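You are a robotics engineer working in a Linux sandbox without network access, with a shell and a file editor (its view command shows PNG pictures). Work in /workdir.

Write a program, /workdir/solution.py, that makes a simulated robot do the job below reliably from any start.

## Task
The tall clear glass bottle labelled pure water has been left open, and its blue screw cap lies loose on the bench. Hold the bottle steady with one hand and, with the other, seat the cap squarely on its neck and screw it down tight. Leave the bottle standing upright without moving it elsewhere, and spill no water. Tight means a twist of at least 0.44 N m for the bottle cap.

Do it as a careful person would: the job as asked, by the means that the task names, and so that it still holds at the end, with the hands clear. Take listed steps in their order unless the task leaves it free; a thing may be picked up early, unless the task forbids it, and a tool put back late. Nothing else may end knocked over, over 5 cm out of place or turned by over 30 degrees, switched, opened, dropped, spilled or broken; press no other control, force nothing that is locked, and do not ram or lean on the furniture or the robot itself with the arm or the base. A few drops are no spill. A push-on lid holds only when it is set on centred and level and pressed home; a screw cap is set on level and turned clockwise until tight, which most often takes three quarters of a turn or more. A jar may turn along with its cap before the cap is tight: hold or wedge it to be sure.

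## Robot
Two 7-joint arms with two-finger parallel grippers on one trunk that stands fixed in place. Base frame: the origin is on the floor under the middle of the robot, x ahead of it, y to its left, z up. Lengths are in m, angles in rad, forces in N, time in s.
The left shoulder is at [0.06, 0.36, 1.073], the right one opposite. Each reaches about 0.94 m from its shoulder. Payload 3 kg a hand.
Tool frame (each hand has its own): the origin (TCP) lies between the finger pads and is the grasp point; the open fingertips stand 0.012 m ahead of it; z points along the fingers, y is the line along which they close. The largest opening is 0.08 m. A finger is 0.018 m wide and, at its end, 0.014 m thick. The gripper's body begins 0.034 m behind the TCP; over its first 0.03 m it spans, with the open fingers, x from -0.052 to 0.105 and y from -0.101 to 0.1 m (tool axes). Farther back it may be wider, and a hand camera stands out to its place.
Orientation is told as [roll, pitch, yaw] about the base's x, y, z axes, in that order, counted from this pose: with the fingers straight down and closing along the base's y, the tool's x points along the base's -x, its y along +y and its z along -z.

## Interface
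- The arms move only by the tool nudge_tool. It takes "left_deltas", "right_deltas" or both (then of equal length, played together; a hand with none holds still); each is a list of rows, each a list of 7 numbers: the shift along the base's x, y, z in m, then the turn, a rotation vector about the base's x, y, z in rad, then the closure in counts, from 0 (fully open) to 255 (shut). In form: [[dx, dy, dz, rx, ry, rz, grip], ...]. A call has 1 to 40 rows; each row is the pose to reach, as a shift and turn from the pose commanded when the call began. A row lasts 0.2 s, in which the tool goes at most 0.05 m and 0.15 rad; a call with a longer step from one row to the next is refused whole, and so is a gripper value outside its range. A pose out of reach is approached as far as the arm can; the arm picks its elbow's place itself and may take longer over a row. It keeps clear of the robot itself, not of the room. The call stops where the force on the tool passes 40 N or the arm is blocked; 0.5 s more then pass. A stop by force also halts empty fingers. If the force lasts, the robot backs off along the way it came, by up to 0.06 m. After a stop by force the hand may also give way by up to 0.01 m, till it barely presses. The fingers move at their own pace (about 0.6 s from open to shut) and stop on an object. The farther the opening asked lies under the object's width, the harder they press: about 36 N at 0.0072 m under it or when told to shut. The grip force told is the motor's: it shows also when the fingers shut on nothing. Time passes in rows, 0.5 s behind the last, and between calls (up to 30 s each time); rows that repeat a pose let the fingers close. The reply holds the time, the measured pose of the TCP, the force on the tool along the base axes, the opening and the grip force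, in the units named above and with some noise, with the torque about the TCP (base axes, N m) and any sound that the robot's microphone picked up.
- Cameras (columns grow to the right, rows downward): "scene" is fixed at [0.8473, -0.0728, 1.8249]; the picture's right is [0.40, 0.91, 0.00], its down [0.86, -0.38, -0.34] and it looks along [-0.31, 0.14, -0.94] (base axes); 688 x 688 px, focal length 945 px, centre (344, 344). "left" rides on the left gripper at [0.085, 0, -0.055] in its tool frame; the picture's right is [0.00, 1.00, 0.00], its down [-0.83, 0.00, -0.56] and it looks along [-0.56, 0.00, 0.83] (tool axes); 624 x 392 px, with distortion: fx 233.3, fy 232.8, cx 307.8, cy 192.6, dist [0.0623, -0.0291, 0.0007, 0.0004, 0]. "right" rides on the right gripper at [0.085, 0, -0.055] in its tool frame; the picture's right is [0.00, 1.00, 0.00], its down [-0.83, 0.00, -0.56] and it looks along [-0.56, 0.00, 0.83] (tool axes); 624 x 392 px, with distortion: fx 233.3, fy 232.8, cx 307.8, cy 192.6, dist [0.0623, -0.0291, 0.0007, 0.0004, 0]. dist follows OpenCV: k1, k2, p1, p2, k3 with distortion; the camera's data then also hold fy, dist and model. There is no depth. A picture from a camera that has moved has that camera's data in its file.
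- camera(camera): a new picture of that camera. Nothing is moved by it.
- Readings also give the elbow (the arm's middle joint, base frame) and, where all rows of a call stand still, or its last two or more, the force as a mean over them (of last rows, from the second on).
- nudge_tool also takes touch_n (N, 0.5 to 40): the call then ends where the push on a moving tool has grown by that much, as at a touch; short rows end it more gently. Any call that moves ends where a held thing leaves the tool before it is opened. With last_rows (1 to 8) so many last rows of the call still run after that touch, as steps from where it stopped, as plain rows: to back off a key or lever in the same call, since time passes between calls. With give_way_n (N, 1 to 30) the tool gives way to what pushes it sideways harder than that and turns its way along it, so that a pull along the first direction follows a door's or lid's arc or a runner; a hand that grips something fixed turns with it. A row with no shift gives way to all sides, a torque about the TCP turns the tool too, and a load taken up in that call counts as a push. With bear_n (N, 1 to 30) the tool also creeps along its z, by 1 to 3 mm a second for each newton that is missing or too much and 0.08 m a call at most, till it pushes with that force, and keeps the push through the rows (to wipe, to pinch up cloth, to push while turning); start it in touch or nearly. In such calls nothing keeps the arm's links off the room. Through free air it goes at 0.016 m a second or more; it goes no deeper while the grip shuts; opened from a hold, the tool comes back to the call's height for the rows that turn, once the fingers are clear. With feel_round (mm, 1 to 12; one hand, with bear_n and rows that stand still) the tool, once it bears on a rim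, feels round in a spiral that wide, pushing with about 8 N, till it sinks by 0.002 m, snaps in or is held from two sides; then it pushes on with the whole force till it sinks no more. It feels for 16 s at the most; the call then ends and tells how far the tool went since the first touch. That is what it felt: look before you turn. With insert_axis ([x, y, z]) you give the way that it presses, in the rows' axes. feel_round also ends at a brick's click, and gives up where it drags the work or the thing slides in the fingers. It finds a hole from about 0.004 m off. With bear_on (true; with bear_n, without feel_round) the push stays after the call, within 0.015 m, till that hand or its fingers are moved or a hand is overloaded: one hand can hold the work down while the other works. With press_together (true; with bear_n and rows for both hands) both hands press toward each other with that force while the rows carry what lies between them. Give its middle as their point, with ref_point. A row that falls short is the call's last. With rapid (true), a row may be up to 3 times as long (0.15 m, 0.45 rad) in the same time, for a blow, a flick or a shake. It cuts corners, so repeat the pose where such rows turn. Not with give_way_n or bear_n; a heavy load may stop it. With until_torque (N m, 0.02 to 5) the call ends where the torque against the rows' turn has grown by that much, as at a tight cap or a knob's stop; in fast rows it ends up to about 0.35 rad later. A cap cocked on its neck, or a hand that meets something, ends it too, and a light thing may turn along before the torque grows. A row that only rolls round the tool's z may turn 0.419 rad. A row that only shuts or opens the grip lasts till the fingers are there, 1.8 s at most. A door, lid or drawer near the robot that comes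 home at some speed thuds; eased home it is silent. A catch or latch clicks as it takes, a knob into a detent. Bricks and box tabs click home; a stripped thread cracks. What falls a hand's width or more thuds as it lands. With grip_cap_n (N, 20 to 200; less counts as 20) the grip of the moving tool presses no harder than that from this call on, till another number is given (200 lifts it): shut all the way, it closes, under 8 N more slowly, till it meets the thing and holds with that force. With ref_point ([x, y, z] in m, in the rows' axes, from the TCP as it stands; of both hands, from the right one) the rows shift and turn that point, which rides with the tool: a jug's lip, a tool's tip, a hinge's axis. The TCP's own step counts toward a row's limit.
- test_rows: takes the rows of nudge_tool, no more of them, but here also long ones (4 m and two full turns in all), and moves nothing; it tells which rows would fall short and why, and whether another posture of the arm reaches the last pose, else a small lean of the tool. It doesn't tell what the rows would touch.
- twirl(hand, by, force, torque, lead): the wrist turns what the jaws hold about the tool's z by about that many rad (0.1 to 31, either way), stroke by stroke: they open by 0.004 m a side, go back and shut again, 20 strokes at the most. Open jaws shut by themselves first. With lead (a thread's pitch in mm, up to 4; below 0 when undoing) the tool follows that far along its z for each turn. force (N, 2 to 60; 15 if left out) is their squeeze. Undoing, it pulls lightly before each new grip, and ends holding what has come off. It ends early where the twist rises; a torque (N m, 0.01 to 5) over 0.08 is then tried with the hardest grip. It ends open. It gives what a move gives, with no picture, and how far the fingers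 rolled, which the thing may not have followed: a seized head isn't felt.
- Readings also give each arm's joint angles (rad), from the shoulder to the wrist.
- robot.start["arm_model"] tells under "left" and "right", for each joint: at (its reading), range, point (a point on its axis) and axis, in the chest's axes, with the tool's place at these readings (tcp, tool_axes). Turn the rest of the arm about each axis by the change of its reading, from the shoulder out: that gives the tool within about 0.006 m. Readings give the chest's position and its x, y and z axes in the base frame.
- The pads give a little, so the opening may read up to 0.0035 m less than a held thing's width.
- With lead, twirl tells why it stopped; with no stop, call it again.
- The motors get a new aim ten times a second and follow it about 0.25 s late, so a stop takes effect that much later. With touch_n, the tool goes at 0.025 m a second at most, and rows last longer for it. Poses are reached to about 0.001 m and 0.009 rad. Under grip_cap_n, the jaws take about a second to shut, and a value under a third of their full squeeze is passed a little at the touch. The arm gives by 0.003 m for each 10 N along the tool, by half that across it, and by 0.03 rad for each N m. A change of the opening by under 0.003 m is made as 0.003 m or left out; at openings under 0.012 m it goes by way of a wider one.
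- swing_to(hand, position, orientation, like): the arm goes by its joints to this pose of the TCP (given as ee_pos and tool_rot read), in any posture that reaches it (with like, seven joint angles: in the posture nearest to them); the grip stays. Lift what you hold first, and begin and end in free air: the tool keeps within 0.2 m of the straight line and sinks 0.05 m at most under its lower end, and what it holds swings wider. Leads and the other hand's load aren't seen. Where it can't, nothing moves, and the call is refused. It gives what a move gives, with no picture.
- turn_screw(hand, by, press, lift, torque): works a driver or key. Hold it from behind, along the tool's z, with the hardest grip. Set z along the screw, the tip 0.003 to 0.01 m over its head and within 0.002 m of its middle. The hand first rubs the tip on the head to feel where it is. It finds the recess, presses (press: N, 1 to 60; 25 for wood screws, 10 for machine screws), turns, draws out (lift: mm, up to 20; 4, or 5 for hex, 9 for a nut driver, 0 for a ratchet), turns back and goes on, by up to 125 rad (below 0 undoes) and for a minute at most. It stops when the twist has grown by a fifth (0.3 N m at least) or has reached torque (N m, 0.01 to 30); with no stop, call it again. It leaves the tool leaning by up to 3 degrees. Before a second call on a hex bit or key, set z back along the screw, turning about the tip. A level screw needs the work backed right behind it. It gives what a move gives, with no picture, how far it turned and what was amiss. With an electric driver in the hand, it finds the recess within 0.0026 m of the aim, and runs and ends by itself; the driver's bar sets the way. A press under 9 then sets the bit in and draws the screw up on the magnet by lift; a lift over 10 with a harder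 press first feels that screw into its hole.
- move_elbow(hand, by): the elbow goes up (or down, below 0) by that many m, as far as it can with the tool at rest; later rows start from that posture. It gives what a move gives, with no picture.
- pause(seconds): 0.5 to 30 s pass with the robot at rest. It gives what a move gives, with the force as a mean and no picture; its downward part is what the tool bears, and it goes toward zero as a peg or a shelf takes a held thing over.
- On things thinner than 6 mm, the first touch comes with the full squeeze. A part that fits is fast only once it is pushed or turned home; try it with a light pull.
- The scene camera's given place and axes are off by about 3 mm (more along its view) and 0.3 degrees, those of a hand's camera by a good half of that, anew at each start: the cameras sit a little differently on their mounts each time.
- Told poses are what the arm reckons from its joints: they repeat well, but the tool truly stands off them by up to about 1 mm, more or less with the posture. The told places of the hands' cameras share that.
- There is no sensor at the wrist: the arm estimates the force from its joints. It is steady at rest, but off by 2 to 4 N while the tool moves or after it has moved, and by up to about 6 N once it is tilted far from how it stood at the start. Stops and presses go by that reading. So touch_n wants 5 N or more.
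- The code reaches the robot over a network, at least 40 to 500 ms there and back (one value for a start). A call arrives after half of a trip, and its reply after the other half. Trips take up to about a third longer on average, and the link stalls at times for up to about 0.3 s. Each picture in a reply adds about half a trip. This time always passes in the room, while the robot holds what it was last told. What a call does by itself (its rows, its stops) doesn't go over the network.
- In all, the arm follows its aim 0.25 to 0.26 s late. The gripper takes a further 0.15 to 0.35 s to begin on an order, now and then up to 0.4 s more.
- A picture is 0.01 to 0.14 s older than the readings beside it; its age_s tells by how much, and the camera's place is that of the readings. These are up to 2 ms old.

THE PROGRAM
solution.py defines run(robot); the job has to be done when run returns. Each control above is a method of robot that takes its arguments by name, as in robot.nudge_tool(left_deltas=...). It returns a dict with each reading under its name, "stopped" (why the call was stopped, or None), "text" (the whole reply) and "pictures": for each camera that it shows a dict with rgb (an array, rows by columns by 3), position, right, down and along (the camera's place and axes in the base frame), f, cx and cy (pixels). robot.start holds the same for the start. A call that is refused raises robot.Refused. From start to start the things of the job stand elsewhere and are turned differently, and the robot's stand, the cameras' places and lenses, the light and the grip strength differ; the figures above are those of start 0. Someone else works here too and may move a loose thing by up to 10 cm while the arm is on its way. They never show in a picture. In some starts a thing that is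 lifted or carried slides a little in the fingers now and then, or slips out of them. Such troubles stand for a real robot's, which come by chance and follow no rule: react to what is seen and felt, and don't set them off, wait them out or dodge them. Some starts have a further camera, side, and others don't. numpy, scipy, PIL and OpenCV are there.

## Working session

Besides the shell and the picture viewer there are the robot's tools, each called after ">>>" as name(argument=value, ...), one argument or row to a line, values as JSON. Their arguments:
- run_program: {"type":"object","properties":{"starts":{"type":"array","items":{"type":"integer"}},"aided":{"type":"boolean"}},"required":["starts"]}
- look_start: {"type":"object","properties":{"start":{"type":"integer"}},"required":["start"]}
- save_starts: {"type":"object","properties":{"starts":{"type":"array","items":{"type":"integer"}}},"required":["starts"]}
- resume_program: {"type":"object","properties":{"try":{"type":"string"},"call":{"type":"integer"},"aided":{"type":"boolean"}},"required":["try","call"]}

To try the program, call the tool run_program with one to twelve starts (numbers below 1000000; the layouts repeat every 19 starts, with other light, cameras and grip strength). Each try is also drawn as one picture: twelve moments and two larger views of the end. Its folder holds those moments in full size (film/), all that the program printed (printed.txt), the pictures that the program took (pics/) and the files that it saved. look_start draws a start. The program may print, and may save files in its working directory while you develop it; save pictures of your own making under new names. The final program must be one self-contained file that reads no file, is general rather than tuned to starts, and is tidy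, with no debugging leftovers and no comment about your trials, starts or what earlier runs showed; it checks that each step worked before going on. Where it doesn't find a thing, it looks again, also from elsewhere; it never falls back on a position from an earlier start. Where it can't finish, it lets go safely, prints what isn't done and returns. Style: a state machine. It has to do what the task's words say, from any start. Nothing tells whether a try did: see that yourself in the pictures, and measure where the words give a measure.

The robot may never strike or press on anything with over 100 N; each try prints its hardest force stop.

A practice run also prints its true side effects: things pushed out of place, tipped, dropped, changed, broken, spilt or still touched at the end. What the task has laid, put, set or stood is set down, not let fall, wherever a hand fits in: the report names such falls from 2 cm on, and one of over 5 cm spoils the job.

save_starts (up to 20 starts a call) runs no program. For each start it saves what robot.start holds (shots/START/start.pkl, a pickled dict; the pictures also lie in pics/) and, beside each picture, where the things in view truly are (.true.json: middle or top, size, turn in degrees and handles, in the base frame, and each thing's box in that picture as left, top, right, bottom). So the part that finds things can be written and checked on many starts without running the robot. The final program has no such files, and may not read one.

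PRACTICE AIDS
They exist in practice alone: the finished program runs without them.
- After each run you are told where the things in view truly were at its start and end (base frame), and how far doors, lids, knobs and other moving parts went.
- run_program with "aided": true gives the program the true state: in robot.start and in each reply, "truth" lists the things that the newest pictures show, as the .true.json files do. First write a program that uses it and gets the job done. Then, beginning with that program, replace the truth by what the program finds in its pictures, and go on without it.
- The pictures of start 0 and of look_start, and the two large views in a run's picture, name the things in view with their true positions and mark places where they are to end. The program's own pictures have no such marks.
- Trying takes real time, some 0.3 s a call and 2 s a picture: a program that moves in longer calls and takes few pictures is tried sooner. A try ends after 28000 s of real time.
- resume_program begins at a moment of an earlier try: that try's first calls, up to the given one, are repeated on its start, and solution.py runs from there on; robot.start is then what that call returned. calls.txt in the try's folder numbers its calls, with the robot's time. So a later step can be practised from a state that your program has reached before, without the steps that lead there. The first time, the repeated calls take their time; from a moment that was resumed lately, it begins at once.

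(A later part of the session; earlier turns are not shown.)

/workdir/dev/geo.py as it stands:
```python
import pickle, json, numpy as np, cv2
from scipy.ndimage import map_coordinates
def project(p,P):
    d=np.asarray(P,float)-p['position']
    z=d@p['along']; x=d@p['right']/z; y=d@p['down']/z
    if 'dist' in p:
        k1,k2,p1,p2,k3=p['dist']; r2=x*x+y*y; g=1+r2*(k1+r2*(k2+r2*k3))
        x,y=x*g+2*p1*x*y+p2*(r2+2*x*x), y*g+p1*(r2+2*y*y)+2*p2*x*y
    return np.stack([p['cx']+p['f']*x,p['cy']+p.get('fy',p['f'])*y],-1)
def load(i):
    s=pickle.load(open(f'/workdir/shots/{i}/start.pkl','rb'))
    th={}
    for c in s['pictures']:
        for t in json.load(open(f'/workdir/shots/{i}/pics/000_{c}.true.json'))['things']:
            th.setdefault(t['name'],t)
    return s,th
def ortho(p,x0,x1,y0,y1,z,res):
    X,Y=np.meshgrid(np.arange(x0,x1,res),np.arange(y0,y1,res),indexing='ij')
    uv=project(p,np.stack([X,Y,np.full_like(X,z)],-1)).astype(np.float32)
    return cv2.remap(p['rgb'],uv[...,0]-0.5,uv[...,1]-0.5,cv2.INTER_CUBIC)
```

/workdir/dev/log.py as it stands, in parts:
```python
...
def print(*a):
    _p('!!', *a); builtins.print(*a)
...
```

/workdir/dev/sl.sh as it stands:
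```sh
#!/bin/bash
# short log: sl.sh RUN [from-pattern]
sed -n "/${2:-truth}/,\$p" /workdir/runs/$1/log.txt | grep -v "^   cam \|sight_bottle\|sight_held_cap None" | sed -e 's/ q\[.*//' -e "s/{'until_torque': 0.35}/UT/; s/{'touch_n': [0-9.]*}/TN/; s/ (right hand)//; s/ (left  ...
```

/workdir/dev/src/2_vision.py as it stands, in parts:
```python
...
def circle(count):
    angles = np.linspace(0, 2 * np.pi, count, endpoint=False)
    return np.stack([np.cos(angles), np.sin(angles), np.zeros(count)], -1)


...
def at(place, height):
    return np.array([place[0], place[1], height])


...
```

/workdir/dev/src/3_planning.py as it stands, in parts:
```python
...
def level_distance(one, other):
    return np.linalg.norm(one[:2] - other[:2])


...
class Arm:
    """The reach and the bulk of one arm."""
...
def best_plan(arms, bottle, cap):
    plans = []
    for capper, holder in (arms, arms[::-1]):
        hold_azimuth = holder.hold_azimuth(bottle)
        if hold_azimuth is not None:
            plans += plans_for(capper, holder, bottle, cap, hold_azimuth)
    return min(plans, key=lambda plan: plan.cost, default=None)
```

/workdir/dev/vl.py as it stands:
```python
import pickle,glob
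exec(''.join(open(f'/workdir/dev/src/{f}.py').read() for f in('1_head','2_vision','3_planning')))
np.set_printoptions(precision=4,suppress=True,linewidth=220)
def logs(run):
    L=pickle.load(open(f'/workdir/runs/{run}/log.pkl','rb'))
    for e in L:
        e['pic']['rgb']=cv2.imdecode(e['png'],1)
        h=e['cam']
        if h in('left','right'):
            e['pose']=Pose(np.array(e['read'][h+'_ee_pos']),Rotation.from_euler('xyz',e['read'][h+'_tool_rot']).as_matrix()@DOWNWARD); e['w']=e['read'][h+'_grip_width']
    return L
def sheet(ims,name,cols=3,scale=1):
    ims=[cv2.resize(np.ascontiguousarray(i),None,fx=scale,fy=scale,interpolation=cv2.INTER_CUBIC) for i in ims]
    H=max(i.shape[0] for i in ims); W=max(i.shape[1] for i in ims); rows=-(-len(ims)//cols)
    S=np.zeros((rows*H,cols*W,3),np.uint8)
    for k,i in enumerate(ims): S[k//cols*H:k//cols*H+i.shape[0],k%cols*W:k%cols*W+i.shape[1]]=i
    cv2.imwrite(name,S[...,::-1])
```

View /workdir/dev/a.png

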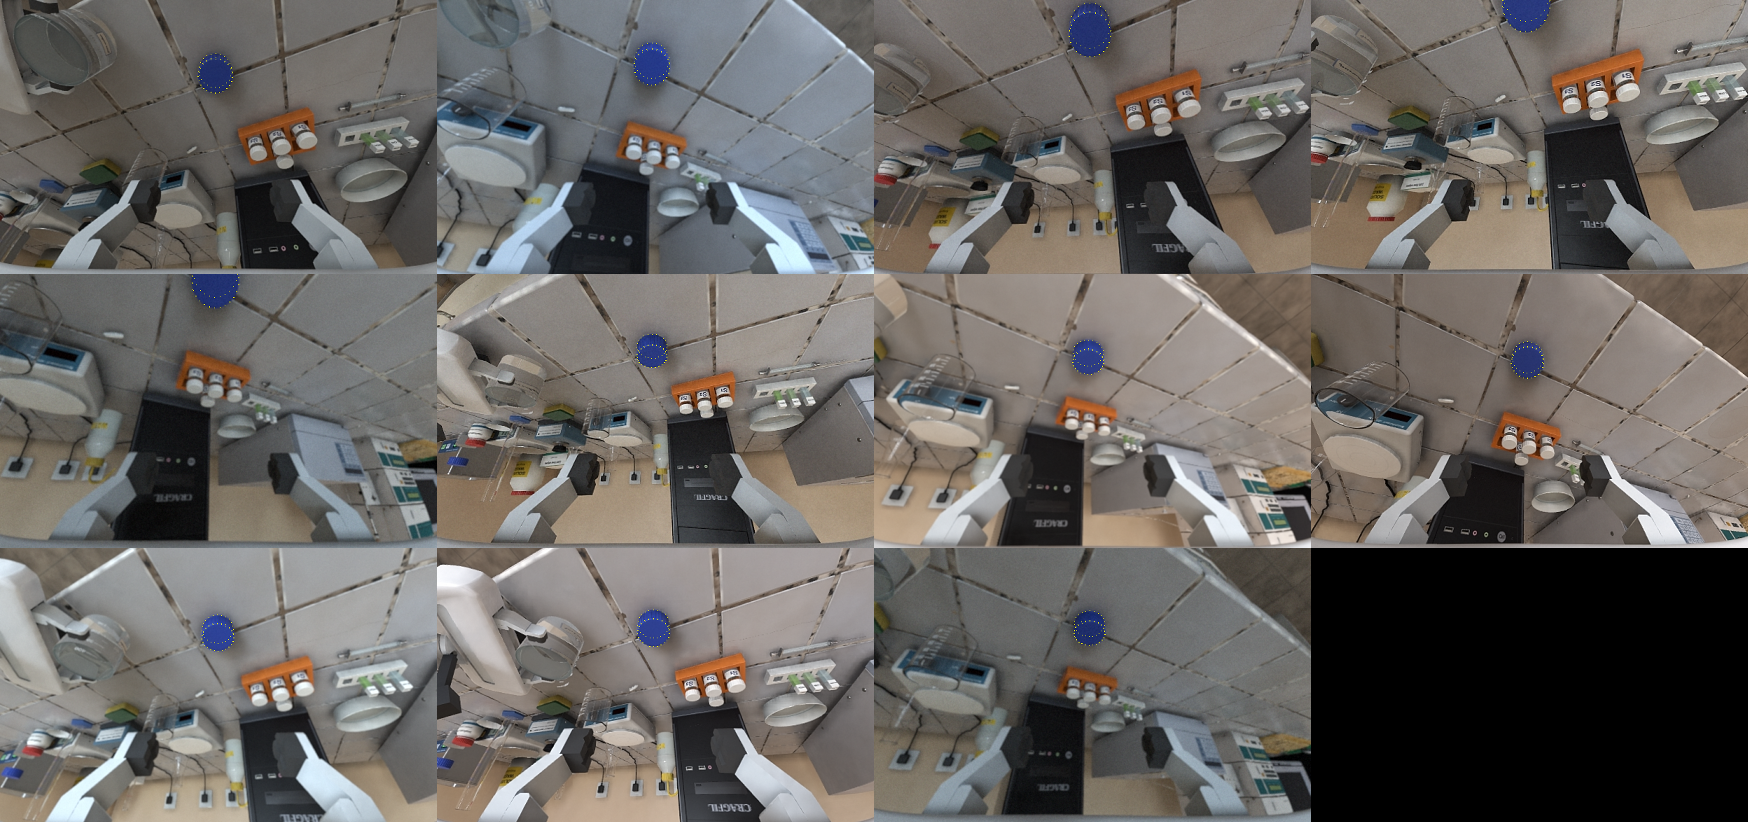

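```bash
cd /workdir/dev; cat > t13.py <<'EOF'
exec(open('vl.py').read())
from geo import load,ortho
ims=[]
for i in (0,1,2,4,6,9,13,16):
    s,th=load(i); o=ortho(s['pictures']['scene'],0.35,1.05,-0.5,0.5,0.86,0.0022)[::-1,::-1].copy()
    for x in np.arange(0.4,1.05,0.1): cv2.putText(o,'%.1f'%x,(0,int((1.05-x)/0.0022)),0,0.35,(255,255,0)); cv2.line(o,(20,int((1.05-x)/0.0022)),(30,int((1.05-x)/0.0022)),(255,255,0))
    for y in np.arange(-0.4,0.5,0.2): cv2.putText(o,'%.1f'%y,(int((0.5-y)/0.0022),12),0,0.35,(255,255,0))
    ims.append(o)
sheet(ims,'a.png',4)
EOF
python t13.py
cat > t14.py <<'EOF'
exec(open('vl.py').read())
from geo import load
from multiprocessing import Pool
caps={4:(.84,.15),9:(.79,.05),12:(.79,.1),17:(.74,.05)}
def one(i):
    s,th=load(i); b=np.array(th['pure water bottle']['centre']); c=at(th.get('bottle cap',{}).get('centre') or (*caps[i],0),0.8725); arms=[Arm(h,s) for h in('left','right')]
    def sym(b,c):
        if level_distance(b,c)<0.075: return '_'
        p=best_plan(arms,b,c); return '.' if p is None else p.capper.name[0] if p.hold_first else p.capper.name[0].upper()
    return f'{i:2d} {b[:2]} {c[:2]} base {sym(b,c)} cap moved '+''.join(sym(b,c+0.1*d) for d in circle(8))+' bottle moved '+''.join(sym(b+0.1*d,c) for d in circle(8))
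with Pool(2) as P: print('\n'.join(P.map(one,range(19))))
EOF
python t14.py
```

```text
 0 [ 0.69  -0.054] [0.79 0.1 ] base l cap moved lllllLLl bottle moved lLLlllll
 1 [ 0.738 -0.126] [0.74 0.05] base R cap moved lllRRRLl bottle moved RRLllRRR
 2 [ 0.707 -0.257] [0.74 0.05] base R cap moved R.RRRRRR bottle moved .RRlRR..
 3 [ 0.683 -0.195] [0.74 0.1 ] base l cap moved lllRRRRl bottle moved RRllllRR
 4 [ 0.8   -0.008] [0.84 0.15] base l cap moved .llllL_. bottle moved .L_lll..
 5 [ 0.656 -0.19 ] [0.74 0.05] base R cap moved lllRRRRl bottle moved RRlllRRR
 6 [ 0.775 -0.153] [0.79 0.1 ] base R cap moved ...RRRR. bottle moved .RlllRR.
 7 [ 0.725 -0.259] [0.74 0.05] base R cap moved R.RRRRRR bottle moved .RRlRR..
 8 [ 0.7   -0.114] [0.79 0.15] base l cap moved llllllll bottle moved .llllll.
 9 [ 0.723 -0.128] [0.79 0.05] base l cap moved llllRRl. bottle moved RLllllRR
10 [ 0.708 -0.077] [0.74 0.15] base l cap moved llllllll bottle moved RllllllR
11 [ 0.667 -0.178] [0.74 0.1 ] base l cap moved llllRRRl bottle moved RlllllRR
12 [ 0.774 -0.151] [0.79 0.1 ] base R cap moved ...RRRR. bottle moved .RllllR.
13 [ 0.752 -0.158] [0.79 0.1 ] base l cap moved lllRRRRl bottle moved .RllllR.
14 [ 0.699 -0.173] [0.79 0.1 ] base l cap moved llllRRRl bottle moved RlllllRR
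15 [ 0.818 -0.186] [0.79 0.1 ] base R cap moved ...RRRR. bottle moved ..RllR..
16 [ 0.793 -0.167] [0.79 0.1 ] base R cap moved ...RRRR. bottle moved .RlllR..
17 [ 0.749 -0.123] [0.74 0.05] base R cap moved lllRRR_l bottle moved RR_llRRR
18 [ 0.691 -0.206] [0.79 0.05] base R cap moved lllRRRRl bottle moved RRlllRR.
```

View /workdir/dev/a.png

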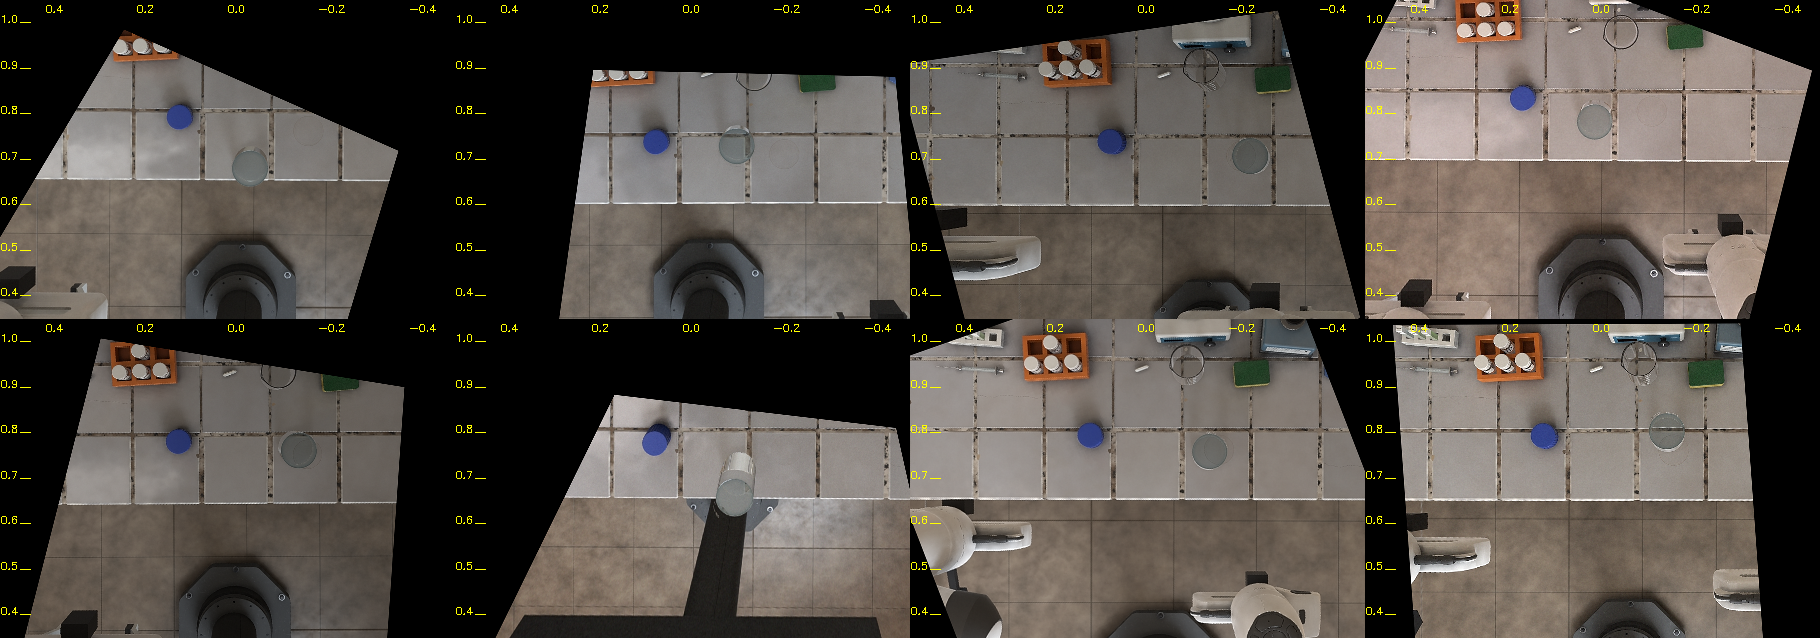

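```bash
cd /workdir/dev; W=170 ./sl.sh 012_start6 do_seat | cut -c1-170 | head -70; ls ../runs/012_start15; cat ../runs/012_start15/printed.txt; tail -5 ../runs/012_start15/log.txt | cut -c1-400
```

```text
== do_seat
 50.1 r n4 p[0.7759,-0.153,1.0868] r[0.005,-0.406,1.386] F[-1.8,-2.0,-0.9] Mz -0.01/-0.01 w0.0523 tle[0.775,-0.153,0.946]y34t0 cap[0.776,-0.155,1.08]y-37t0 
 51.5 r n3 p[0.776,-0.1531,1.0586] r[0.005,-0.407,1.384] F[-0.8,0.1,-0.1] Mz 0.08/-0.13 w0.0523 tle[0.775,-0.153,0.946]y34t0 cap[0.776,-0.155,1.052]y-37t0 
 water [ 0.7756 -0.1503 0.9358] 0.82
 55.6 r n12 TN p[0.7758,-0.1524,1.0338] r[0.004,-0.407,1.386] F[-2.0,-1.2,-0.5] Mz 0.11/-0.05 w0.0526 tle[0.775,-0.153,0.946]y33t0 cap[0.776,-0.154,1.027]y-36t0 ['st 12: 
 57.0 r n3 TN p[0.7756,-0.1525,1.0338] r[0.002,-0.407,1.386] F[-0.9,-0.5,-0.3] Mz 0.07/-0.05 w0.0526 tle[0.775,-0.153,0.946]y33t0 cap[0.776,-0.154,1.027]y-36t0 ['st 3: to
== do_screw
 64.3 r n28 UT p[0.7761,-0.1536,1.0323] r[-0.004,-0.404,-0.812] F[-1.0,-1.4,0.6] Mz 0.06/-0.13 w0.0526 tle[0.775,-0.154,0.946]y33t0 cap[0.776,-0.154,1.026]y-162t0 
 65.6 r n1 p[0.7761,-0.1536,1.0323] r[-0.003,-0.401,-0.818] F[0.1,-1.1,0.9] Mz 0.03/-0.01 w0.0624 tle[0.775,-0.154,0.946]y33t0 cap[0.775,-0.154,1.026]y-163t0 
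 72.1 r n28 p[0.7762,-0.1539,1.0299] r[-0.007,-0.002,1.382] F[-1.3,0.0,-0.9] Mz 0.18/0.03 w0.0624 tle[0.775,-0.153,0.946]y33t0 cap[0.775,-0.153,1.026]y-163t0 
 74.1 r n1 p[0.7751,-0.1534,1.0298] r[-0.005,0.003,1.382] F[-3.3,1.6,2.0] Mz 0.27/-0.15 w0.0526 tle[0.775,-0.153,0.946]y33t0 cap[0.776,-0.154,1.026]y-163t0 
 80.6 r n28 UT p[0.7756,-0.1527,1.0283] r[-0.01,0.007,-0.815] F[-2.7,-0.7,0.5] Mz 0.0/-0.2 w0.0526 tle[0.776,-0.153,0.946]y33t0 cap[0.776,-0.154,1.024]y72t0 
 82.5 r n1 p[0.7756,-0.1531,1.0277] r[-0.005,0.0,-0.815] F[-0.1,-1.6,-0.5] Mz 0.03/-0.13 w0.0616 tle[0.775,-0.153,0.946]y33t0 cap[0.775,-0.153,1.024]y72t0 
 88.0 r n23 p[0.7762,-0.1534,1.0279] r[-0.009,0.0,1.382] F[0.1,-0.5,-0.6] Mz 0.02/-0.19 w0.0616 tle[0.775,-0.153,0.946]y33t0 cap[0.775,-0.153,1.024]y71t0 
 89.8 r n1 p[0.7754,-0.1534,1.028] r[-0.007,0.002,1.381] F[-1.9,-0.2,-0.6] Mz 0.09/-0.16 w0.0523 tle[0.776,-0.153,0.946]y33t0 cap[0.776,-0.153,1.024]y72t0 
 95.4 r n28 UT p[0.7752,-0.1526,1.0271] r[-0.009,0.007,-0.192] F[-1.5,-1.3,-1.1] Mz -0.17/0.27 w0.0523 tle[0.776,-0.153,0.946]y33t0 cap[0.776,-0.153,1.023]y-19t0 ['st 21:
 96.4 r n1 p[0.7751,-0.1522,1.027] r[-0.008,0.005,-0.228] F[-1.4,-1.6,-0.7] Mz 0.49/-0.31 w0.0523 tle[0.776,-0.153,0.946]y32t0 cap[0.776,-0.153,1.023]y-21t0 
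 97.5 r n1 p[0.7749,-0.1522,1.027] r[-0.009,0.005,-0.276] F[-0.9,-1.3,-0.9] Mz 0.53/-0.3 w0.0523 tle[0.776,-0.153,0.946]y32t0 cap[0.776,-0.153,1.023]y-23t0 
 98.6 r n1 p[0.7748,-0.1521,1.0269] r[-0.009,0.005,-0.318] F[-0.8,-1.8,-0.8] Mz 0.7/-0.43 w0.0523 tle[0.776,-0.153,0.946]y32t0 cap[0.776,-0.153,1.023]y-26t0 
 99.7 r n1 p[0.7753,-0.1521,1.027] r[-0.011,0.009,-0.351] F[-1.3,-1.9,-0.5] Mz 0.7/-0.46 w0.0523 tle[0.776,-0.153,0.946]y32t0 cap[0.776,-0.153,1.023]y-27t0 
 100.7 r n1 p[0.7748,-0.1521,1.0268] r[-0.009,0.007,-0.384] F[-1.5,-1.6,-0.7] Mz 0.8/-0.59 w0.0523 tle[0.776,-0.153,0.946]y32t0 cap[0.776,-0.153,1.023]y-29t0 
 101.8 r n1 p[0.7752,-0.1524,1.0269] r[-0.007,0.011,-0.414] F[-0.6,-1.3,-0.8] Mz 0.63/-0.35 w0.0523 tle[0.775,-0.153,0.946]y32t0 cap[0.776,-0.153,1.023]y-29t0 
 102.9 r n1 p[0.7758,-0.1527,1.0273] r[-0.005,0.014,-0.452] F[-0.4,-2.0,-1.0] Mz 0.65/-0.46 w0.0519 tle[0.775,-0.153,0.946]y32t0 cap[0.775,-0.153,1.023]y-29t0 
 104.1 r n1 p[0.7755,-0.1529,1.0274] r[-0.005,0.009,-0.49] F[1.2,-1.8,-1.2] Mz 0.58/-0.55 w0.0515 tle[0.775,-0.153,0.946]y32t0 cap[0.775,-0.153,1.023]y-29t0 
 105.2 r n1 p[0.7757,-0.1523,1.0274] r[-0.009,0.01,-0.515] F[0.6,-0.8,-1.0] Mz 0.79/-0.61 w0.0515 tle[0.775,-0.153,0.946]y32t0 cap[0.775,-0.152,1.023]y-30t0 
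 106.3 r n1 p[0.7757,-0.1524,1.0274] r[-0.007,0.012,-0.539] F[-0.9,-1.8,-1.8] Mz 0.78/-0.63 w0.0515 tle[0.775,-0.153,0.946]y31t0 cap[0.775,-0.153,1.023]y-31t0 
 107.3 r n1 p[0.7757,-0.1525,1.0273] r[-0.009,0.012,-0.571] F[-1.3,-2.1,-1.6] Mz 0.86/-0.68 w0.0515 tle[0.775,-0.153,0.946]y31t0 cap[0.775,-0.153,1.023]y-33t0 
 108.4 r n1 p[0.7757,-0.1523,1.0274] r[-0.009,0.012,-0.588] F[-2.6,-2.9,-0.9] Mz 0.85/-0.71 w0.0515 tle[0.775,-0.153,0.946]y31t0 cap[0.775,-0.152,1.023]y-34t0 
 109.4 r n1 p[0.7757,-0.1528,1.0273] r[-0.007,0.013,-0.609] F[-2.0,-3.0,-1.5] Mz 0.82/-0.69 w0.0515 tle[0.775,-0.153,0.946]y31t0 cap[0.775,-0.153,1.023]y-35t0 
 110.5 r n1 p[0.7757,-0.1526,1.0273] r[-0.009,0.012,-0.63] F[-1.2,-2.7,-1.3] Mz 0.69/-0.6 w0.0515 tle[0.775,-0.153,0.946]y31t0 cap[0.775,-0.153,1.023]y-36t0 
 111.5 r n1 p[0.7757,-0.1529,1.0272] r[-0.007,0.012,-0.66] F[-1.5,-3.0,-1.0] Mz 0.74/-0.7 w0.0515 tle[0.775,-0.153,0.946]y31t0 cap[0.775,-0.153,1.023]y-38t0 
 112.6 r n1 p[0.7757,-0.1526,1.0273] r[-0.009,0.012,-0.677] F[-0.9,-2.8,-1.4] Mz 0.7/-0.66 w0.0515 tle[0.775,-0.153,0.946]y31t0 cap[0.775,-0.153,1.023]y-39t0 
 113.7 r n1 p[0.7762,-0.1536,1.0271] r[-0.007,0.01,-0.712] F[2.4,-3.9,-0.9] Mz 0.66/-0.52 w0.0515 tle[0.775,-0.154,0.946]y30t0 cap[0.776,-0.153,1.023]y-40t0 
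 114.7 r n1 p[0.776,-0.1537,1.0272] r[-0.007,0.007,-0.742] F[3.6,-4.9,-1.4] Mz 0.93/-0.74 w0.0515 tle[0.776,-0.154,0.946]y28t0 cap[0.775,-0.154,1.023]y-42t0 
== do_release
 117.0 r n1 p[0.7762,-0.154,1.0271] r[-0.003,0.01,-0.735] F[0.5,-1.7,-1.4] Mz 0.08/-0.15 w0.0706 tle[0.777,-0.155,0.946]y29t0 cap[0.777,-0.155,1.023]y-40t0 
 118.5 r n3 p[0.7755,-0.1526,1.0628] r[-0.011,0.005,-0.761] F[-1.1,-0.7,-0.8] Mz 0.05/-0.14 w0.0706 tle[0.777,-0.155,0.946]y29t0 cap[0.777,-0.155,1.023]y-40t0 
 120.0 l n1 p[0.7702,-0.1457,0.9249] r[0.503,1.562,2.711] F[3.0,0.8,-0.3] Mz -0.17/0.06 w0.08 tle[0.777,-0.155,0.946]y29t0 cap[0.777,-0.155,1.023]y-40t0 
 122.1 l n6 p[0.7463,-0.114,0.9254] r[0.508,1.562,2.717] F[1.2,0.2,-0.9] Mz -0.04/0.05 w0.08 tle[0.777,-0.155,0.946]y29t0 cap[0.777,-0.155,1.023]y-40t0 
 123.7 l n4 p[0.7092,-0.0658,0.975] r[0.539,1.56,2.749] F[1.2,-0.9,-0.9] Mz -0.15/0.15 w0.08 tle[0.777,-0.155,0.946]y29t0 cap[0.777,-0.155,1.023]y-40t0 
== do_verify
 127.3 r n6 p[0.7251,-0.233,1.122] r[-0.009,0.005,-0.761] F[0.0,-0.4,2.2] Mz 0.17/-0.14 w0.0706 tle[0.777,-0.155,0.946]y29t0 cap[0.777,-0.155,1.023]y-40t0 
calls.txt
film
film.png
log.pkl
log.txt
off.pkl
pics
printed.txt
solution.py
PICK: the right hand was stopped: stopped in row 5 (right hand): the held thing left the tool; the commanded pose is now the measured one
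     20.4 r nudge3  p[0.7885,0.1005,0.9238] r[-0.002,-0.359,0.462] F[-0.7,-0.2,-2.2] Mz -0.14/-0.04 w0.0524 tle[0.818,-0.186,0.946]y-50t0 cap[0.79,0.101,0.918]y-90t0 
     22.6 r nudge8  p[0.7193,0.0654,1.0869] r[-0.002,-0.359,0.464] F[-2.0,0.2,-0.7] Mz -0.18/-0.03 w0.0524 tle[0.818,-0.186,0.946]y-50t0 cap[0.72,0.065,1.081]y-90t0 
     24.5 r nudge14  p[0.7467,-0.026,1.087] r[-0.002,-0.359,0.707] F[0.1,1.2,0.5] Mz -0.04/-0.03 w0.0 tle[0.818,-0.186,0.946]y-50t0 cap[0.731,0.012,0.872]y-90t0 ['heard: thud','stopped in row 5 (right hand): the held thing left the tool']
!! PICK: the right hand was stopped: stopped in row 5 (right hand): the held thing left the tool; the commanded pose is now the measured one
== do_recover
```

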